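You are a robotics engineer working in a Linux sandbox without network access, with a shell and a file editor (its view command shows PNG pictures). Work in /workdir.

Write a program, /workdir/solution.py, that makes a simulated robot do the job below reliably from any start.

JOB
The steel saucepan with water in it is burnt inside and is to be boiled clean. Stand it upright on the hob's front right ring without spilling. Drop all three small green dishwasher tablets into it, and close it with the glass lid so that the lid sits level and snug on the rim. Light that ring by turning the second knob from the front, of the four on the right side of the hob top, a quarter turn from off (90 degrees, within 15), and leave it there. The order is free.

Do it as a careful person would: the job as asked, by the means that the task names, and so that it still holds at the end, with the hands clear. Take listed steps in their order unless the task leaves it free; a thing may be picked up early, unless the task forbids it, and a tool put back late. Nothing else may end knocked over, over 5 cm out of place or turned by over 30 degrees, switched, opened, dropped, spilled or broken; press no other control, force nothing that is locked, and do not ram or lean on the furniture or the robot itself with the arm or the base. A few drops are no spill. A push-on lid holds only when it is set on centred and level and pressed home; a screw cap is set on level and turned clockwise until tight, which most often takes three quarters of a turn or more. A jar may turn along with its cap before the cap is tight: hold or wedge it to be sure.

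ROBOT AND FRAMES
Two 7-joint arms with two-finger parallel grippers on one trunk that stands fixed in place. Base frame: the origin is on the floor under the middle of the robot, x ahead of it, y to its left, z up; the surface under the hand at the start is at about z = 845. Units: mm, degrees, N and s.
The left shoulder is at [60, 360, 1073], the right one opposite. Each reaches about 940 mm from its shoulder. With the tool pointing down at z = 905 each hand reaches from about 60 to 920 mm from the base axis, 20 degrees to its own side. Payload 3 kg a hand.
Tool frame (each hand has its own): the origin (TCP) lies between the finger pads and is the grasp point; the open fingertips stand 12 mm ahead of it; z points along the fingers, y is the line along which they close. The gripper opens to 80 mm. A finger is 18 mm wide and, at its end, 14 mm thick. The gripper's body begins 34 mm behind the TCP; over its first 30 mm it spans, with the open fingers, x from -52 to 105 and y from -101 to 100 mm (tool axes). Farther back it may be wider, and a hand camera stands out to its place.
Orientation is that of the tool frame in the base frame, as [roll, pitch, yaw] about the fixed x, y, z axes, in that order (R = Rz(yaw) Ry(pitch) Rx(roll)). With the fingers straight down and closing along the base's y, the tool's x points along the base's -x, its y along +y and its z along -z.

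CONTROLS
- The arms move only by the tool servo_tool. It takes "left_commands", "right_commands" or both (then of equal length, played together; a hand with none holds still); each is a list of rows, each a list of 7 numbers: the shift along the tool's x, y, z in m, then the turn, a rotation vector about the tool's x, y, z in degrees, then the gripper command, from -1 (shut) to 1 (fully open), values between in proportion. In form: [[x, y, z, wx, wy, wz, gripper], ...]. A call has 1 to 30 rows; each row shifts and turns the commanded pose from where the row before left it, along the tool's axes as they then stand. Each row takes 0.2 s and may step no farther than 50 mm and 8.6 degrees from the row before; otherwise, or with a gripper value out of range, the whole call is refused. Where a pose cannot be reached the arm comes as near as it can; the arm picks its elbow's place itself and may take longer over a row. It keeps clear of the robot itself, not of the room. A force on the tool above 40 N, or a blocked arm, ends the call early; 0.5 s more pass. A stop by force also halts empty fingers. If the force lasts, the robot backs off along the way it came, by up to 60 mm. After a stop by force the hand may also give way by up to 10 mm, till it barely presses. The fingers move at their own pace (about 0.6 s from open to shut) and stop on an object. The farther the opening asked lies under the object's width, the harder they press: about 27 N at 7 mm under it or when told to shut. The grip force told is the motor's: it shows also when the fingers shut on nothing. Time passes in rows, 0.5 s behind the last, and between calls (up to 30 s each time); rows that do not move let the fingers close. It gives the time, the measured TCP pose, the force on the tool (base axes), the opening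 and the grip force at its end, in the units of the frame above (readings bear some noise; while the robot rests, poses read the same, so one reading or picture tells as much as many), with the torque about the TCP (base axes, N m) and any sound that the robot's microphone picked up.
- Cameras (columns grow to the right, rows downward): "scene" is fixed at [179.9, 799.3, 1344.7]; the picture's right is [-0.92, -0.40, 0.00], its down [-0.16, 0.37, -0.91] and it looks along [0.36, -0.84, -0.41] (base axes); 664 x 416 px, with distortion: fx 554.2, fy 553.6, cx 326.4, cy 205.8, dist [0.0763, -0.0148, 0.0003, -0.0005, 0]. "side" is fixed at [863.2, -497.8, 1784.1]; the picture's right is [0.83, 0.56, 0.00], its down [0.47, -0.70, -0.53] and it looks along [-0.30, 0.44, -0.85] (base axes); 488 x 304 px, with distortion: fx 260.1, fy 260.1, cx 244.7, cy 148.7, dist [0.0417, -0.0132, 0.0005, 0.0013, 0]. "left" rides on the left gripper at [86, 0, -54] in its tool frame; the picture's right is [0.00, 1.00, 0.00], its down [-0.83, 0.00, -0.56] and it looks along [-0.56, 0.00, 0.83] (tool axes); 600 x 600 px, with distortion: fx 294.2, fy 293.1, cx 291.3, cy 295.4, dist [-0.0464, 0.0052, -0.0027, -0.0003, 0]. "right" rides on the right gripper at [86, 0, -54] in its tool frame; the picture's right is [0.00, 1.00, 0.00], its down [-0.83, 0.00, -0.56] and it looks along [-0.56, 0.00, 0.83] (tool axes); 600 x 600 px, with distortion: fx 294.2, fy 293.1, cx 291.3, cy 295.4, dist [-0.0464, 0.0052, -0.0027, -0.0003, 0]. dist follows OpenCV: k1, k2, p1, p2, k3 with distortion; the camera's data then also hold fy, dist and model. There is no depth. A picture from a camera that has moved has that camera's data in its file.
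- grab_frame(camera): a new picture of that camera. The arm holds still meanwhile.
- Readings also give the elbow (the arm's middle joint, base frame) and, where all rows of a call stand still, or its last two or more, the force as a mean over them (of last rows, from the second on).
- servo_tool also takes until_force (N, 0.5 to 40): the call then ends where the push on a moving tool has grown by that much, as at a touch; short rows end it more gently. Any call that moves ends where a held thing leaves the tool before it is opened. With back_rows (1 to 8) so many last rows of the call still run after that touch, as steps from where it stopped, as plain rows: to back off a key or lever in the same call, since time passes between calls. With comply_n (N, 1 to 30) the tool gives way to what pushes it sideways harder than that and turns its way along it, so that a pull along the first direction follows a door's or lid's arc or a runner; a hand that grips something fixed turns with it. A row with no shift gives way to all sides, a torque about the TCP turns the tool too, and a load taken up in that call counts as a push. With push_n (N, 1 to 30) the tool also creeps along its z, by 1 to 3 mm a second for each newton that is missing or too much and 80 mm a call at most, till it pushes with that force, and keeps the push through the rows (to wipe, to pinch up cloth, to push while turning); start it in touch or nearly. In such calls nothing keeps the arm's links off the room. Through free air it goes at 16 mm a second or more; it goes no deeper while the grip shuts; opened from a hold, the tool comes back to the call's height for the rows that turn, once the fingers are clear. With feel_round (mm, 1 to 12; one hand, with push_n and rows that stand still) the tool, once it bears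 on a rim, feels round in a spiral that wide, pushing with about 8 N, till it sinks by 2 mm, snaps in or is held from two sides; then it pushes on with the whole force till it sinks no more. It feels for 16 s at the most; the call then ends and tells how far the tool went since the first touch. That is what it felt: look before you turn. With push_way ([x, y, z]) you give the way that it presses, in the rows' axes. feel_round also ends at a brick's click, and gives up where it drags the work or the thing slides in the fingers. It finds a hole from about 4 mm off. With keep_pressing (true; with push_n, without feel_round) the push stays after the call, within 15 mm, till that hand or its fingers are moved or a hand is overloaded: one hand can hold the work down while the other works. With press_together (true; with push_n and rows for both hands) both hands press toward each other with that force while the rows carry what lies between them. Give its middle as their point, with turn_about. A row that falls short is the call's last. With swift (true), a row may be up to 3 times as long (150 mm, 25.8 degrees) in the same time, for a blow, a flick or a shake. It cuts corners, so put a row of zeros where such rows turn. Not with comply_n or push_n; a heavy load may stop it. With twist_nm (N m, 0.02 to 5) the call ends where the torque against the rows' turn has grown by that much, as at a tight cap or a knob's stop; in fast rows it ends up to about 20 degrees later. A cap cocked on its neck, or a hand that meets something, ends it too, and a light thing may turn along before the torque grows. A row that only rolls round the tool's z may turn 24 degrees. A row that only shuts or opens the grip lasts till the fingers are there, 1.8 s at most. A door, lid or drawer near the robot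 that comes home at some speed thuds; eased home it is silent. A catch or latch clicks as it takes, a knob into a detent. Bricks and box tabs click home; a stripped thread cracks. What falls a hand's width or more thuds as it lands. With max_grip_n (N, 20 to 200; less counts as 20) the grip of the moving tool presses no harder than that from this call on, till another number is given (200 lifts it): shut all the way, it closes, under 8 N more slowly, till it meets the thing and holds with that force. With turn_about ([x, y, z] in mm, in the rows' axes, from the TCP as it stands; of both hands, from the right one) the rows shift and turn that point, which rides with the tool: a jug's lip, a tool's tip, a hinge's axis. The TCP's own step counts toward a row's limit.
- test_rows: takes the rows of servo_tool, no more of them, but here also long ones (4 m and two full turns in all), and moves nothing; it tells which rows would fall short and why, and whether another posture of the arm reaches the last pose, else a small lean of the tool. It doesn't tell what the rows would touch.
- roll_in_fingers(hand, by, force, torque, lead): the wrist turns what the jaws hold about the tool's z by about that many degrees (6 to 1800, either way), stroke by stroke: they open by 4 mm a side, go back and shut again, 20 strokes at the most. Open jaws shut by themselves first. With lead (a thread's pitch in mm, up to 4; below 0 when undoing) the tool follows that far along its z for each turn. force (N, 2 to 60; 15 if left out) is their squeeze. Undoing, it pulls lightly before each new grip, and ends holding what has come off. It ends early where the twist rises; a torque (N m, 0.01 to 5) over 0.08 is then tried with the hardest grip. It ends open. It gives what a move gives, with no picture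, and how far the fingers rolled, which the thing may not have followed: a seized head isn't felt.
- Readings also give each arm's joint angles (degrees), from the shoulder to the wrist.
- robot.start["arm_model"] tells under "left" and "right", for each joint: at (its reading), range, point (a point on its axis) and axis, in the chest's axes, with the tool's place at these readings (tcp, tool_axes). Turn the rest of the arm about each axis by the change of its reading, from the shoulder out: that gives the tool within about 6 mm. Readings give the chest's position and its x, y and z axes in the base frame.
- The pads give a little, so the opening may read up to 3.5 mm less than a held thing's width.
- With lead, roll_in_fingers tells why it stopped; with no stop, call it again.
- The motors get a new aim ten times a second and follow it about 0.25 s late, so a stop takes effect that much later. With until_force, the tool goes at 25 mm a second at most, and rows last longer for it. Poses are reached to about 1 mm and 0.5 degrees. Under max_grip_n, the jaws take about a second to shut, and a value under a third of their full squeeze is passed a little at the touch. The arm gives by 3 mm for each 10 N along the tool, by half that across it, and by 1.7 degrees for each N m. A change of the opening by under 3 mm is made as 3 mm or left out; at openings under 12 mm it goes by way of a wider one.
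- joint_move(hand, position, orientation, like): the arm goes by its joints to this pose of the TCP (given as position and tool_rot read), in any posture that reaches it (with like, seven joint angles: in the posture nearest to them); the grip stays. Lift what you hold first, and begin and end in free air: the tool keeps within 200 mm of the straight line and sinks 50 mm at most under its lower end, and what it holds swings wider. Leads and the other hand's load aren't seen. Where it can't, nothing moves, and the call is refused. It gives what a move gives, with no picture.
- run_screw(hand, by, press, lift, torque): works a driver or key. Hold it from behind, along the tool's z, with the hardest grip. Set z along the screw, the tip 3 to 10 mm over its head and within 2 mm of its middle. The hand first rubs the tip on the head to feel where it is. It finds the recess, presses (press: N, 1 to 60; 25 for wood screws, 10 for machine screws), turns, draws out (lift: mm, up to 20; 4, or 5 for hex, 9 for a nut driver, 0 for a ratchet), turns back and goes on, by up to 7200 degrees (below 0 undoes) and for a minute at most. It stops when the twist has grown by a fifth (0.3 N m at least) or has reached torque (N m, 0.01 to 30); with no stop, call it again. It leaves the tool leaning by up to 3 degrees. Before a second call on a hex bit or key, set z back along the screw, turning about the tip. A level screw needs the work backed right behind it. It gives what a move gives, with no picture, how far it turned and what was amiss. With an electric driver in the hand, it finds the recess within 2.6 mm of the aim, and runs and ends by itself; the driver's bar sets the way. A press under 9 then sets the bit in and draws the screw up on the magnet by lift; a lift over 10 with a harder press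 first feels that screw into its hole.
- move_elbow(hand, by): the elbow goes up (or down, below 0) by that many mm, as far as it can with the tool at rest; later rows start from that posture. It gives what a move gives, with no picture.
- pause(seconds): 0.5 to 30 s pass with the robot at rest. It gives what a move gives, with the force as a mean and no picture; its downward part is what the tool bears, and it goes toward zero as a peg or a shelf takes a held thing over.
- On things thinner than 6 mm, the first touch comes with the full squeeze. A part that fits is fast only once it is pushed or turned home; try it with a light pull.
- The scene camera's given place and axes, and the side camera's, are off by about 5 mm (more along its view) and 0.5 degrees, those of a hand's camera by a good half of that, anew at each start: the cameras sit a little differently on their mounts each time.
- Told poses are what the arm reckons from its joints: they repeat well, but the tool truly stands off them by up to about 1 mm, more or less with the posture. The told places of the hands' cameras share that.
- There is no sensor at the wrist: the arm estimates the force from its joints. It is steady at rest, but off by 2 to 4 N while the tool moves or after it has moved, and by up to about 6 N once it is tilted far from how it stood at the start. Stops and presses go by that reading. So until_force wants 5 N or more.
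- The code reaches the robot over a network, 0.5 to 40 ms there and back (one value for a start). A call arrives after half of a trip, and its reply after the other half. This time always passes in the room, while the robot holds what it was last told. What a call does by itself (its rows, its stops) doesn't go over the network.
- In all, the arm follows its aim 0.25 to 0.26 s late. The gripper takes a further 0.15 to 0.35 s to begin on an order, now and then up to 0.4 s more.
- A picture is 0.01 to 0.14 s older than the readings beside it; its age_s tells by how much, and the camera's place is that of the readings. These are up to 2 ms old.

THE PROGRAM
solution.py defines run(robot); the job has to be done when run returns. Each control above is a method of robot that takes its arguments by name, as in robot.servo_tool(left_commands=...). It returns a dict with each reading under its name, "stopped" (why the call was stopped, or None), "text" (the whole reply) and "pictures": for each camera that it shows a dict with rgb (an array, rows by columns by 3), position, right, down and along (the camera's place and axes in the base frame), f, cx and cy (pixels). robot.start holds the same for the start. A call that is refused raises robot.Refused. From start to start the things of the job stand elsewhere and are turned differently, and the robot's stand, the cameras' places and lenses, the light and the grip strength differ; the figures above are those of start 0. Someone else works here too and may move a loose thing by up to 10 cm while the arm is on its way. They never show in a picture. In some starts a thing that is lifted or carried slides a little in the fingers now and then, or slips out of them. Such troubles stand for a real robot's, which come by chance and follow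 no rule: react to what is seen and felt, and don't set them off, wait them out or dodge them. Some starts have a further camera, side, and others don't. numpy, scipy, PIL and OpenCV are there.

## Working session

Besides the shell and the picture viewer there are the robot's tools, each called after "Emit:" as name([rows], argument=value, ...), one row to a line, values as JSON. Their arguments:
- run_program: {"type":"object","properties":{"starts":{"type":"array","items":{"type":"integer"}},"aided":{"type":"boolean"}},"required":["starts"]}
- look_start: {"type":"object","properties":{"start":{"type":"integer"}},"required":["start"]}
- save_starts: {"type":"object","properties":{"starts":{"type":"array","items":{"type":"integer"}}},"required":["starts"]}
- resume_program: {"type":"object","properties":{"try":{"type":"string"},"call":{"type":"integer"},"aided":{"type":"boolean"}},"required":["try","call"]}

Start 0 reads:
time: 0.0
left_position: [562.1, 263.6, 1258.5]
left_tool_rot: [-180.0, 0.0, 180.0]
left_contact_force: [0.0, 0.0, 0.0]
left_ft_torque: [0.0, 0.0, 0.0]
left_finger_gap: 80.0
left_finger_force: 0.0
left_joint angles: [5.1, -8.3, 5.3, 100.5, 0.8, 87.8, 10.3]
left_elbow: [95.0, 349.0, 1398.1]
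right_position: [538.2, -272.0, 1178.5]
right_tool_rot: [-180.0, 0.0, -180.0]
right_contact_force: [0.0, 0.0, 0.0]
right_ft_torque: [0.0, 0.0, 0.0]
right_finger_gap: 80.0
right_finger_force: 0.2
right_joint angles: [5.6, -13.6, 4.4, 117.8, 1.1, 75.9, 9.6]
right_elbow: [65.1, -353.0, 1398.9]
chest position: [0.1, -0.0, 1073.1]
chest axes: [[1.0, 0.0, 0.0], [0.0, 1.0, 0.0], [0.0, 0.0, 1.0]]
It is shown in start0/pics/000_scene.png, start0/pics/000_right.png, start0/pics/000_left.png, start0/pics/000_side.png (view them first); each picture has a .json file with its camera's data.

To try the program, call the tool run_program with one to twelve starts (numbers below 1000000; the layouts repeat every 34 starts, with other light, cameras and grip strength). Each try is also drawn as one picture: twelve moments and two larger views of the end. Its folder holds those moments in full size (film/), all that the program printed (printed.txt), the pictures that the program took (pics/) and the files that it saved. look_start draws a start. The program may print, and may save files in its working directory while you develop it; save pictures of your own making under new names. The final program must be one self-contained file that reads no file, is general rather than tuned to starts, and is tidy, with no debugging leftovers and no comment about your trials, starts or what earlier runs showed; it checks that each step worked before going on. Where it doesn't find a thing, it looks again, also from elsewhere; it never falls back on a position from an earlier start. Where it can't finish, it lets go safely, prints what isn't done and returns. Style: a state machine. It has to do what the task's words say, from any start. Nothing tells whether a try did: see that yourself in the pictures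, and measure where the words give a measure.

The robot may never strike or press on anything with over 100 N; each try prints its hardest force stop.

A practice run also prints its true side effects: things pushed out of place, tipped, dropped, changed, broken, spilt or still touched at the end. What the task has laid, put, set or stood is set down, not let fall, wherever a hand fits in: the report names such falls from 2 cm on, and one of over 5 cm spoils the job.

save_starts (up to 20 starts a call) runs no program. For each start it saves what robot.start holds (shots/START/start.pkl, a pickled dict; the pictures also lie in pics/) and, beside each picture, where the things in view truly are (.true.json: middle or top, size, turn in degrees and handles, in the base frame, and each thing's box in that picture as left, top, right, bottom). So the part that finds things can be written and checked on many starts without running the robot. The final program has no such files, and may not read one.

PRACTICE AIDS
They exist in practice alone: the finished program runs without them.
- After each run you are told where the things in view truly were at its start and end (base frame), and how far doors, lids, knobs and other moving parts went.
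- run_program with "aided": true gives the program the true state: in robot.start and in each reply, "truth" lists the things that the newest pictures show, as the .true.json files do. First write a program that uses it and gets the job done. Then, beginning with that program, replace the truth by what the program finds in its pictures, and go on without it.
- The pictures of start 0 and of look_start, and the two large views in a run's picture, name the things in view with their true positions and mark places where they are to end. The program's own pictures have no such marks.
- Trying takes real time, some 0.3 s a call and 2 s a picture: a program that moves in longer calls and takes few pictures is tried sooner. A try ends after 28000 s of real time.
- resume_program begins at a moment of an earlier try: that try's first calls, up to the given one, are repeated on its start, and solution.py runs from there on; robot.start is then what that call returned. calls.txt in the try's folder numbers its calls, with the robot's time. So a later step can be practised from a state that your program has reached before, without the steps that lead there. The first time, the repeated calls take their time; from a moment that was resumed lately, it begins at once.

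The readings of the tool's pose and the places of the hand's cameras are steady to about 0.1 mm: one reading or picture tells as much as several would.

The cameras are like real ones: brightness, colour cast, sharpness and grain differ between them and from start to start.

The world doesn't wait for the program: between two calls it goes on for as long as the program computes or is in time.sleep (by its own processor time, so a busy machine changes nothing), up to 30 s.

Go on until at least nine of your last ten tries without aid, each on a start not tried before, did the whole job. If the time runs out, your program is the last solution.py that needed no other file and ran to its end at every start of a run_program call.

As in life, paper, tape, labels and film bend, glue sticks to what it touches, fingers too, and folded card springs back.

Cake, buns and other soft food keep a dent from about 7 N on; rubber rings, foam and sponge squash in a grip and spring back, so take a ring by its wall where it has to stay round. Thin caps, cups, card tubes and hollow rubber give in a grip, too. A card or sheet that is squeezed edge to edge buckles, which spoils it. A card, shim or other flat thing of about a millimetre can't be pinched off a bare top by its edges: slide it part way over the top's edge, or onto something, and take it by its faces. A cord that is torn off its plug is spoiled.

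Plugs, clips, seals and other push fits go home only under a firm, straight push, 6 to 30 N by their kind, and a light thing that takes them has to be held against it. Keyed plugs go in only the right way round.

```bash
cd /workdir; ls -laR . | head -50; cat start0/pics/*.json; nproc; free -g; python3 -c "import cv2, numpy, scipy; print(cv2.__version__, numpy.__version__, scipy.__version__)"; pip list 2>/dev/null
```

```text
.:
total 16
drwxr-xr-x  4 agent agent 4096 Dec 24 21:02 .
drwxr-xr-x 22 root  root  4096 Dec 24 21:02 ..
drwxr-xr-x  2 agent agent 4096 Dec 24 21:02 pics
drwxr-xr-x  3 agent agent 4096 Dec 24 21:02 start0

./pics:
total 8
drwxr-xr-x 2 agent agent 4096 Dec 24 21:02 .
drwxr-xr-x 4 agent agent 4096 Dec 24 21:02 ..

./start0:
total 12
drwxr-xr-x 3 agent agent 4096 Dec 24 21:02 .
drwxr-xr-x 4 agent agent 4096 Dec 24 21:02 ..
drwxr-xr-x 2 agent agent 4096 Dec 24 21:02 pics

./start0/pics:
total 1736
drwxr-xr-x 2 agent agent   4096 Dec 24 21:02 .
drwxr-xr-x 3 agent agent   4096 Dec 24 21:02 ..
-rw-r--r-- 1 agent agent    272 Jan  1  1970 000_left.json
-rw-r--r-- 1 agent agent 489367 Jan  1  1970 000_left.png
-rw-r--r-- 1 agent agent    269 Jan  1  1970 000_right.json
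-rw-r--r-- 1 agent agent 539376 Jan  1  1970 000_right.png
-rw-r--r-- 1 agent agent    275 Jan  1  1970 000_scene.json
-rw-r--r-- 1 agent agent 446453 Jan  1  1970 000_scene.png
-rw-r--r-- 1 agent agent    273 Jan  1  1970 000_side.json
-rw-r--r-- 1 agent agent 271146 Jan  1  1970 000_side.png
{"position": [476.2, 264.3, 1312.0], "right": [-0.001, 1.0, -0.0002], "down": [0.8266, 0.001, 0.5627], "along": [0.5627, 0.0005, -0.8266], "f": 294.2, "cx": 291.3, "cy": 295.4, "fy": 293.1, "dist": [-0.0464, 0.0052, -0.0027, -0.0003, 0], "model": "radial", "age_s": 0.036}{"position": [452.3, -271.0, 1231.5], "right": [-0.0006, 1.0, -0.0004], "down": [0.827, 0.0007, 0.5621], "along": [0.5621, 0.0, -0.827], "f": 294.2, "cx": 291.3, "cy": 295.4, "fy": 293.1, "dist": [-0.0464, 0.0052, -0.0027, -0.0003, 0], "model": "radial", "age_s": 0.05}{"position": [179.9, 799.3, 1344.7], "right": [-0.9183, -0.3959, 0.0], "down": [-0.1609, 0.3733, -0.9137], "along": [0.3617, -0.839, -0.4065], "f": 554.2, "cx": 326.4, "cy": 205.8, "fy": 553.6, "dist": [0.0763, -0.0148, 0.0003, -0.0005, 0], "model": "radial", "age_s": 0.088}{"position": [863.2, -497.8, 1784.1], "right": [0.8283, 0.5603, 0.0], "down": [0.475, -0.7022, -0.5304], "along": [-0.2972, 0.4393, -0.8477], "f": 260.1, "cx": 244.7, "cy": 148.7, "fy": 260.1, "dist": [0.0417, -0.0132, 0.0005, 0.0013, 0], "model": "radial", "age_s": 0.093}2
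               total        used        free      shared  buff/cache   available
Mem:               3           0           3           0           0           3
Swap:              0           0           0
4.12.0 2.3.5 1.16.1
```

View /workdir/start0/pics/000_scene.png

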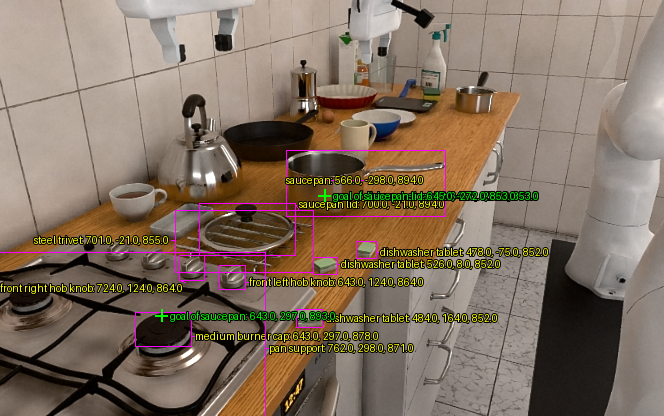

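View /workdir/start0/pics/000_right.png

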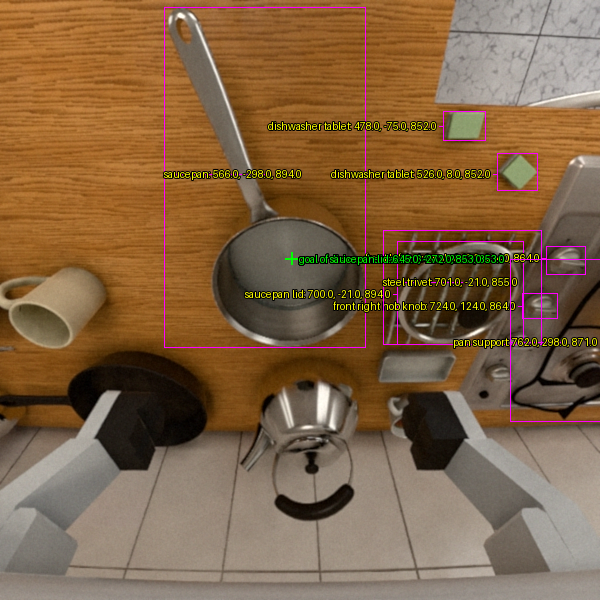

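View /workdir/start0/pics/000_left.png

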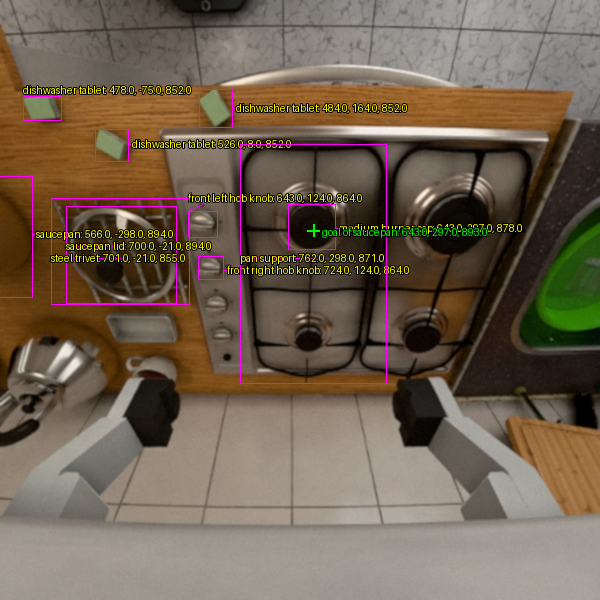

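View /workdir/start0/pics/000_side.png

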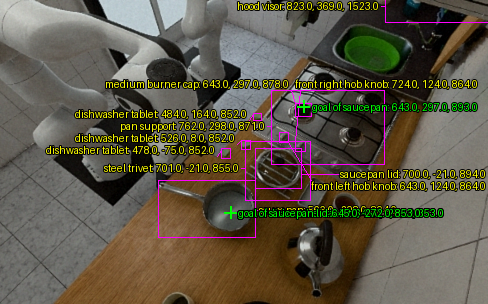

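Emit:
save_starts(starts=[0,1,2,3,4,5,6,7,8,9,10,11,12,13,14,15,16,17,18,19])

```text
shots/0: start.pkl, pics/000_scene.true.json, pics/000_right.true.json, pics/000_left.true.json, pics/000_side.true.json
shots/1: start.pkl, pics/000_scene.true.json, pics/000_right.true.json, pics/000_left.true.json, pics/000_side.true.json
shots/2: start.pkl, pics/000_scene.true.json, pics/000_right.true.json, pics/000_left.true.json, pics/000_side.true.json
shots/3: start.pkl, pics/000_scene.true.json, pics/000_right.true.json, pics/000_left.true.json, pics/000_side.true.json
shots/4: start.pkl, pics/000_scene.true.json, pics/000_right.true.json, pics/000_left.true.json, pics/000_side.true.json
shots/5: start.pkl, pics/000_scene.true.json, pics/000_right.true.json, pics/000_left.true.json, pics/000_side.true.json
shots/6: start.pkl, pics/000_scene.true.json, pics/000_right.true.json, pics/000_left.true.json, pics/000_side.true.json
shots/7: start.pkl, pics/000_scene.true.json, pics/000_right.true.json, pics/000_left.true.json, pics/000_side.true.json
shots/8: start.pkl, pics/000_scene.true.json, pics/000_right.true.json, pics/000_left.true.json, pics/000_side.true.json
shots/9: start.pkl, pics/000_scene.true.json, pics/000_right.true.json, pics/000_left.true.json, pics/000_side.true.json
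shots/10: start.pkl, pics/000_scene.true.json, pics/000_right.true.json, pics/000_left.true.json, pics/000_side.true.json
shots/11: start.pkl, pics/000_scene.true.json, pics/000_right.true.json, pics/000_left.true.json, pics/000_side.true.json
shots/12: start.pkl, pics/000_scene.true.json, pics/000_right.true.json, pics/000_left.true.json, pics/000_side.true.json
shots/13: start.pkl, pics/000_scene.true.json, pics/000_right.true.json, pics/000_left.true.json, pics/000_side.true.json
shots/14: start.pkl, pics/000_scene.true.json, pics/000_right.true.json, pics/000_left.true.json, pics/000_side.true.json
shots/15: start.pkl, pics/000_scene.true.json, pics/000_right.true.json, pics/000_left.true.json, pics/000_side.true.json
shots/16: start.pkl, pics/000_scene.true.json, pics/000_right.true.json, pics/000_left.true.json, pics/000_side.true.json
shots/17: start.pkl, pics/000_scene.true.json, pics/000_right.true.json, pics/000_left.true.json, pics/000_side.true.json
shots/18: start.pkl, pics/000_scene.true.json, pics/000_right.true.json, pics/000_left.true.json, pics/000_side.true.json
shots/19: start.pkl, pics/000_scene.true.json, pics/000_right.true.json, pics/000_left.true.json, pics/000_side.true.json
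```

```bash
cd /workdir; ls -R shots/0; cat shots/0/pics/000_scene.true.json; echo; cat shots/0/pics/000_left.true.json; echo; python3 -c "
import pickle
s=pickle.load(open('shots/0/start.pkl','rb'))
for k,v in s.items():
    if k=='pictures':
        for c,p in v.items(): print(c,{a:(b if a!='rgb' else b.shape) for a,b in p.items()})
    else: print(k,':',v)
"
```

```text
shots/0:
pics
start.pkl

shots/0/pics:
000_left.json
000_left.png
000_left.true.json
000_right.json
000_right.png
000_right.true.json
000_scene.json
000_scene.png
000_scene.true.json
000_side.json
000_side.png
000_side.true.json
{"time_s": 0.0, "things": [{"name": "saucepan", "centre": [566.0, -298.0, 894.0], "size": [344.0, 178.0, 97.0], "yaw": -162.0, "tilt": 0, "foot_top_z": [845.0, 942.0], "handles": [[462.0, -331.0, 930.0]], "box": [286, 150, 445, 216]}, {"name": "front right ring", "top": [643.0, 297.0, 893.0], "size": [170.0, 170.0], "yaw": -90.0}, {"name": "dishwasher tablet", "centre": [526.0, 8.0, 852.0], "size": [26.0, 36.0, 14.0], "yaw": 148.0, "tilt": 0, "foot_top_z": [845.0, 859.0], "box": [313, 257, 337, 274]}, {"name": "dishwasher tablet", "centre": [484.0, 164.0, 852.0], "size": [26.0, 36.0, 14.0], "yaw": -61.0, "tilt": 0, "foot_top_z": [845.0, 859.0], "box": [296, 309, 322, 327]}, {"name": "dishwasher tablet", "centre": [478.0, -75.0, 852.0], "size": [26.0, 36.0, 14.0], "yaw": -178.0, "tilt": 0, "foot_top_z": [845.0, 859.0], "box": [356, 241, 376, 258]}, {"name": "saucepan lid", "centre": [700.0, -21.0, 894.0], "size": [180.0, 180.0, 58.0], "yaw": -90.0, "tilt": 0, "foot_top_z": [865.0, 923.0], "handles": [[700.0, -21.0, 917.0]], "box": [199, 203, 295, 255]}, {"name": "front right hob knob", "centre": [724.0, 124.0, 864.0], "handles": [[724.0, 124.0, 874.0]], "moves": "turns", "axis":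 [0.0, 0.0, 1.0], "pivot": [724.0, 124.0, 854.0], "now": 0.0, "shut_open": [0.0, 160.0], "box": [179, 255, 204, 280]}, {"name": "hood visor", "centre": [823.0, 369.0, 1523.0], "handles": [[755.0, 368.0, 1516.0]], "moves": "slides", "axis": [-1.0, 0.0, 0.0], "now": 0.0, "shut_open": [0.0, 140.0]}, {"name": "medium burner cap", "centre": [643.0, 297.0, 878.0], "size": [72.0, 72.0, 9.0], "yaw": -90.0, "tilt": 0, "foot_top_z": [874.0, 882.0], "box": [135, 312, 191, 346]}, {"name": "front left hob knob", "centre": [643.0, 124.0, 864.0], "handles": [[643.0, 124.0, 874.0]], "moves": "turns", "axis": [0.0, 0.0, 1.0], "pivot": [643.0, 124.0, 854.0], "now": 0.0, "shut_open": [0.0, 160.0], "box": [219, 265, 245, 289]}, {"name": "steel trivet", "centre": [701.0, -21.0, 855.0], "size": [190.0, 198.0, 21.0], "yaw": -90.0, "tilt": 0, "foot_top_z": [844.0, 865.0], "box": [175, 210, 313, 272]}, {"name": "pan support", "centre": [762.0, 298.0, 871.0], "size": [220.0, 475.0, 46.0], "yaw": -90.0, "tilt": 0, "foot_top_z": [848.0, 893.0], "handles": [[762.0, 298.0, 887.0]], "box": [-22, 252, 265, 419]}]}
{"time_s": 0.0, "things": [{"name": "saucepan", "centre": [566.0, -298.0, 894.0], "size": [344.0, 178.0, 97.0], "yaw": -162.0, "tilt": 0, "foot_top_z": [845.0, 942.0], "handles": [[462.0, -331.0, 930.0]], "box": [-33, 176, 32, 297]}, {"name": "front right ring", "top": [643.0, 297.0, 893.0], "size": [170.0, 170.0], "yaw": -90.0}, {"name": "dishwasher tablet", "centre": [526.0, 8.0, 852.0], "size": [26.0, 36.0, 14.0], "yaw": 148.0, "tilt": 0, "foot_top_z": [845.0, 859.0], "box": [95, 129, 128, 161]}, {"name": "dishwasher tablet", "centre": [484.0, 164.0, 852.0], "size": [26.0, 36.0, 14.0], "yaw": -61.0, "tilt": 0, "foot_top_z": [845.0, 859.0], "box": [199, 89, 232, 127]}, {"name": "dishwasher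 tablet", "centre": [478.0, -75.0, 852.0], "size": [26.0, 36.0, 14.0], "yaw": -178.0, "tilt": 0, "foot_top_z": [845.0, 859.0], "box": [23, 96, 61, 120]}, {"name": "saucepan lid", "centre": [700.0, -21.0, 894.0], "size": [180.0, 180.0, 58.0], "yaw": -90.0, "tilt": 0, "foot_top_z": [865.0, 923.0], "handles": [[700.0, -21.0, 917.0]], "box": [66, 206, 176, 303]}, {"name": "front right hob knob", "centre": [724.0, 124.0, 864.0], "handles": [[724.0, 124.0, 874.0]], "moves": "turns", "axis": [0.0, 0.0, 1.0], "pivot": [724.0, 124.0, 854.0], "now": 0.0, "shut_open": [0.0, 160.0], "box": [198, 256, 223, 279]}, {"name": "hood visor", "centre": [823.0, 369.0, 1523.0], "handles": [[755.0, 368.0, 1516.0]], "moves": "slides", "axis": [-1.0, 0.0, 0.0], "now": 0.0, "shut_open": [0.0, 140.0]}, {"name": "medium burner cap", "centre": [643.0, 297.0, 878.0], "size": [72.0, 72.0, 9.0], "yaw": -90.0, "tilt": 0, "foot_top_z": [874.0, 882.0], "box": [288, 204, 335, 249]}, {"name": "front left hob knob", "centre": [643.0, 124.0, 864.0], "handles": [[643.0, 124.0, 874.0]], "moves": "turns", "axis": [0.0, 0.0, 1.0], "pivot": [643.0, 124.0, 854.0], "now": 0.0, "shut_open": [0.0, 160.0], "box": [188, 211, 217, 237]}, {"name": "steel trivet", "centre": [701.0, -21.0, 855.0], "size": [190.0, 198.0, 21.0], "yaw": -90.0, "tilt": 0, "foot_top_z": [844.0, 865.0], "box": [51, 198, 189, 304]}, {"name": "pan support", "centre": [762.0, 298.0, 871.0], "size": [220.0, 475.0, 46.0], "yaw": -90.0, "tilt": 0, "foot_top_z": [848.0, 893.0], "handles": [[762.0, 298.0, 887.0]], "box": [240, 144, 386, 383]}]}
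stopped : None
text : time: 0.0
left_position: [562.1, 263.6, 1258.5]
left_tool_rot: [-180.0, 0.0, 180.0]
left_contact_force: [0.0, 0.0, 0.0]
left_ft_torque: [0.0, 0.0, 0.0]
left_finger_gap: 80.0
left_finger_force: 0.0
left_joint angles: [5.1, -8.3, 5.3, 100.5, 0.8, 87.8, 10.3]
left_elbow: [95.0, 349.0, 1398.1]
right_position: [538.2, -272.0, 1178.5]
right_tool_rot: [-180.0, 0.0, -180.0]
right_contact_force: [0.0, 0.0, 0.0]
right_ft_torque: [0.0, 0.0, 0.0]
right_finger_gap: 80.0
right_finger_force: 0.2
right_joint angles: [5.6, -13.6, 4.4, 117.8, 1.1, 75.9, 9.6]
right_elbow: [65.1, -353.0, 1398.9]
chest position: [0.1, -0.0, 1073.1]
chest axes: [[1.0, 0.0, 0.0], [0.0, 1.0, 0.0], [0.0, 0.0, 1.0]]
time : 0.0
left_position : [562.1, 263.6, 1258.5]
left_tool_rot : [-180.0, 0.0, 180.0]
left_contact_force : [0.0, 0.0, 0.0]
left_ft_torque : [0.0, 0.0, 0.0]
left_finger_gap : 80.0
left_finger_force : 0.0
left_joint angles : [5.1, -8.3, 5.3, 100.5, 0.8, 87.8, 10.3]
left_elbow : [95.0, 349.0, 1398.1]
right_position : [538.2, -272.0, 1178.5]
right_tool_rot : [-180.0, 0.0, -180.0]
right_contact_force : [0.0, 0.0, 0.0]
right_ft_torque : [0.0, 0.0, 0.0]
right_finger_gap : 80.0
right_finger_force : 0.2
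right_joint angles : [5.6, -13.6, 4.4, 117.8, 1.1, 75.9, 9.6]
right_elbow : [65.1, -353.0, 1398.9]
chest position : [0.1, -0.0, 1073.1]
chest axes : [[1.0, 0.0, 0.0], [0.0, 1.0, 0.0], [0.0, 0.0, 1.0]]
scene {'position': array([ 179.9,  799.3, 1344.7]), 'right': array([-0.9183, -0.3959,  0.    ]), 'down': array([-0.1609,  0.3733, -0.9137]), 'along': array([ 0.3617, -0.839 , -0.4065]), 'f': 554.2, 'cx': 326.4, 'cy': 205.8, 'fy': 553.6, 'dist': array([ 0.0763, -0.0148,  0.0003, -0.0005,  0.    ]), 'model': 'radial', 'age_s': 0.088, 'rgb': (416, 664, 3)}
right {'position': array([ 452.3, -271. , 1231.5]), 'right': array([-6.e-04,  1.e+00, -4.e-04]), 'down': array([8.270e-01, 7.000e-04, 5.621e-01]), 'along': array([ 0.5621,  0.    , -0.827 ]), 'f': 294.2, 'cx': 291.3, 'cy': 295.4, 'fy': 293.1, 'dist': array([-0.0464,  0.0052, -0.0027, -0.0003,  0.    ]), 'model': 'radial', 'age_s': 0.05, 'rgb': (600, 600, 3)}
left {'position': array([ 476.2,  264.3, 1312. ]), 'right': array([-1.e-03,  1.e+00, -2.e-04]), 'down': array([0.8266, 0.001 , 0.5627]), 'along': array([ 5.627e-01,  5.000e-04, -8.266e-01]), 'f': 294.2, 'cx': 291.3, 'cy': 295.4, 'fy': 293.1, 'dist': array([-0.0464,  0.0052, -0.0027, -0.0003,  0.    ]), 'model': 'radial', 'age_s': 0.036, 'rgb': (600, 600, 3)}
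side {'position': array([ 863.2, -497.8, 1784.1]), 'right': array([0.8283, 0.5603, 0.    ]), 'down': array([ 0.475 , -0.7022, -0.5304]), 'along': array([-0.2972,  0.4393, -0.8477]), 'f': 260.1, 'cx': 244.7, 'cy': 148.7, 'fy': 260.1, 'dist': array([ 0.0417, -0.0132,  0.0005,  0.0013,  0.    ]), 'model': 'radial', 'age_s': 0.093, 'rgb': (304, 488, 3)}
arm_model : {'left': {'at': [5.06, -8.32, 5.28, 100.48, 0.75, 87.8, 10.26], 'range': [[-164.0, 164.0], [-99.0, 99.0], [-164.0, 164.0], [6.0, 174.0], [-164.0, 164.0], [-33.0, 179.0], [-209.0, 119.0]], 'point': [[60.0, 360.0, 0.0], [60.0, 360.0, 0.0], [14.5, 364.0, 312.7], [94.8, 349.3, 324.6], [475.3, 279.3, 392.3], [475.3, 279.3, 392.3], [561.9, 263.6, 285.3]], 'axis': [[0.0, 0.0, -1.0], [0.0882, 0.9961, 0.0], [0.1441, -0.0128, -0.9895], [0.1786, 0.9838, 0.0133], [-0.9833, 0.178, 0.0383], [0.1781, 0.984, 0.0002], [-0.0001, -0.0002, 1.0]], 'slides': [False, False, False, False, False, False, False], 'tcp': [561.9, 263.7, 185.3], 'tool_axes': [[-1.0, 0.0, -0.0001], [0.0, 1.0, 0.0002], [0.0001, 0.0002, -1.0]]}, 'right': {'at': [5.56, -13.65, 4.38, 117.78, 1.07, 75.85, 9.57], 'range': [[-164.0, 164.0], [-99.0, 99.0], [-164.0, 164.0], [6.0, 174.0], [-164.0, 164.0], [-33.0, 179.0], [-209.0, 119.0]], 'point': [[60.0, -360.0, 0.0], [60.0, -360.0, 0.0], [-14.2, -367.2, 307.1], [64.8, -353.2, 326.5], [451.6, -286.5, 312.5], [451.6, -286.5, 312.5], [538.3, -271.9, 205.4]], 'axis': [[0.0, 0.0, 1.0], [-0.0969, 0.9953, 0.0], [-0.2348, -0.0229, 0.9718], [-0.1705, 0.9852, -0.018], [0.9561, 0.161, -0.2448], [-0.166, 0.9861, 0.0], [-0.0003, 0.0, -1.0]], 'slides': [False, False, False, False, False, False, False], 'tcp': [538.3, -271.9, 105.4], 'tool_axes': [[-1.0, 0.0002, 0.0003], [0.0002, 1.0, 0.0], [-0.0003, 0.0, -1.0]]}}
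```

Emit:
save_starts(starts=[20,21,22,23,24,25,26,27,28,29,30,31,32,33])

```text
shots/20: start.pkl, pics/000_scene.true.json, pics/000_right.true.json, pics/000_left.true.json, pics/000_side.true.json
shots/21: start.pkl, pics/000_scene.true.json, pics/000_right.true.json, pics/000_left.true.json, pics/000_side.true.json
shots/22: start.pkl, pics/000_scene.true.json, pics/000_right.true.json, pics/000_left.true.json, pics/000_side.true.json
shots/23: start.pkl, pics/000_scene.true.json, pics/000_right.true.json, pics/000_left.true.json, pics/000_side.true.json
shots/24: start.pkl, pics/000_scene.true.json, pics/000_right.true.json, pics/000_left.true.json, pics/000_side.true.json
shots/25: start.pkl, pics/000_scene.true.json, pics/000_right.true.json, pics/000_left.true.json, pics/000_side.true.json
shots/26: start.pkl, pics/000_scene.true.json, pics/000_right.true.json, pics/000_left.true.json, pics/000_side.true.json
shots/27: start.pkl, pics/000_scene.true.json, pics/000_right.true.json, pics/000_left.true.json, pics/000_side.true.json
shots/28: start.pkl, pics/000_scene.true.json, pics/000_right.true.json, pics/000_left.true.json, pics/000_side.true.json
shots/29: start.pkl, pics/000_scene.true.json, pics/000_right.true.json, pics/000_left.true.json, pics/000_side.true.json
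shots/30: start.pkl, pics/000_scene.true.json, pics/000_right.true.json, pics/000_left.true.json, pics/000_side.true.json
shots/31: start.pkl, pics/000_scene.true.json, pics/000_right.true.json, pics/000_left.true.json, pics/000_side.true.json
shots/32: start.pkl, pics/000_scene.true.json, pics/000_right.true.json, pics/000_left.true.json, pics/000_side.true.json
shots/33: start.pkl, pics/000_scene.true.json, pics/000_right.true.json, pics/000_left.true.json, pics/000_side.true.json
```

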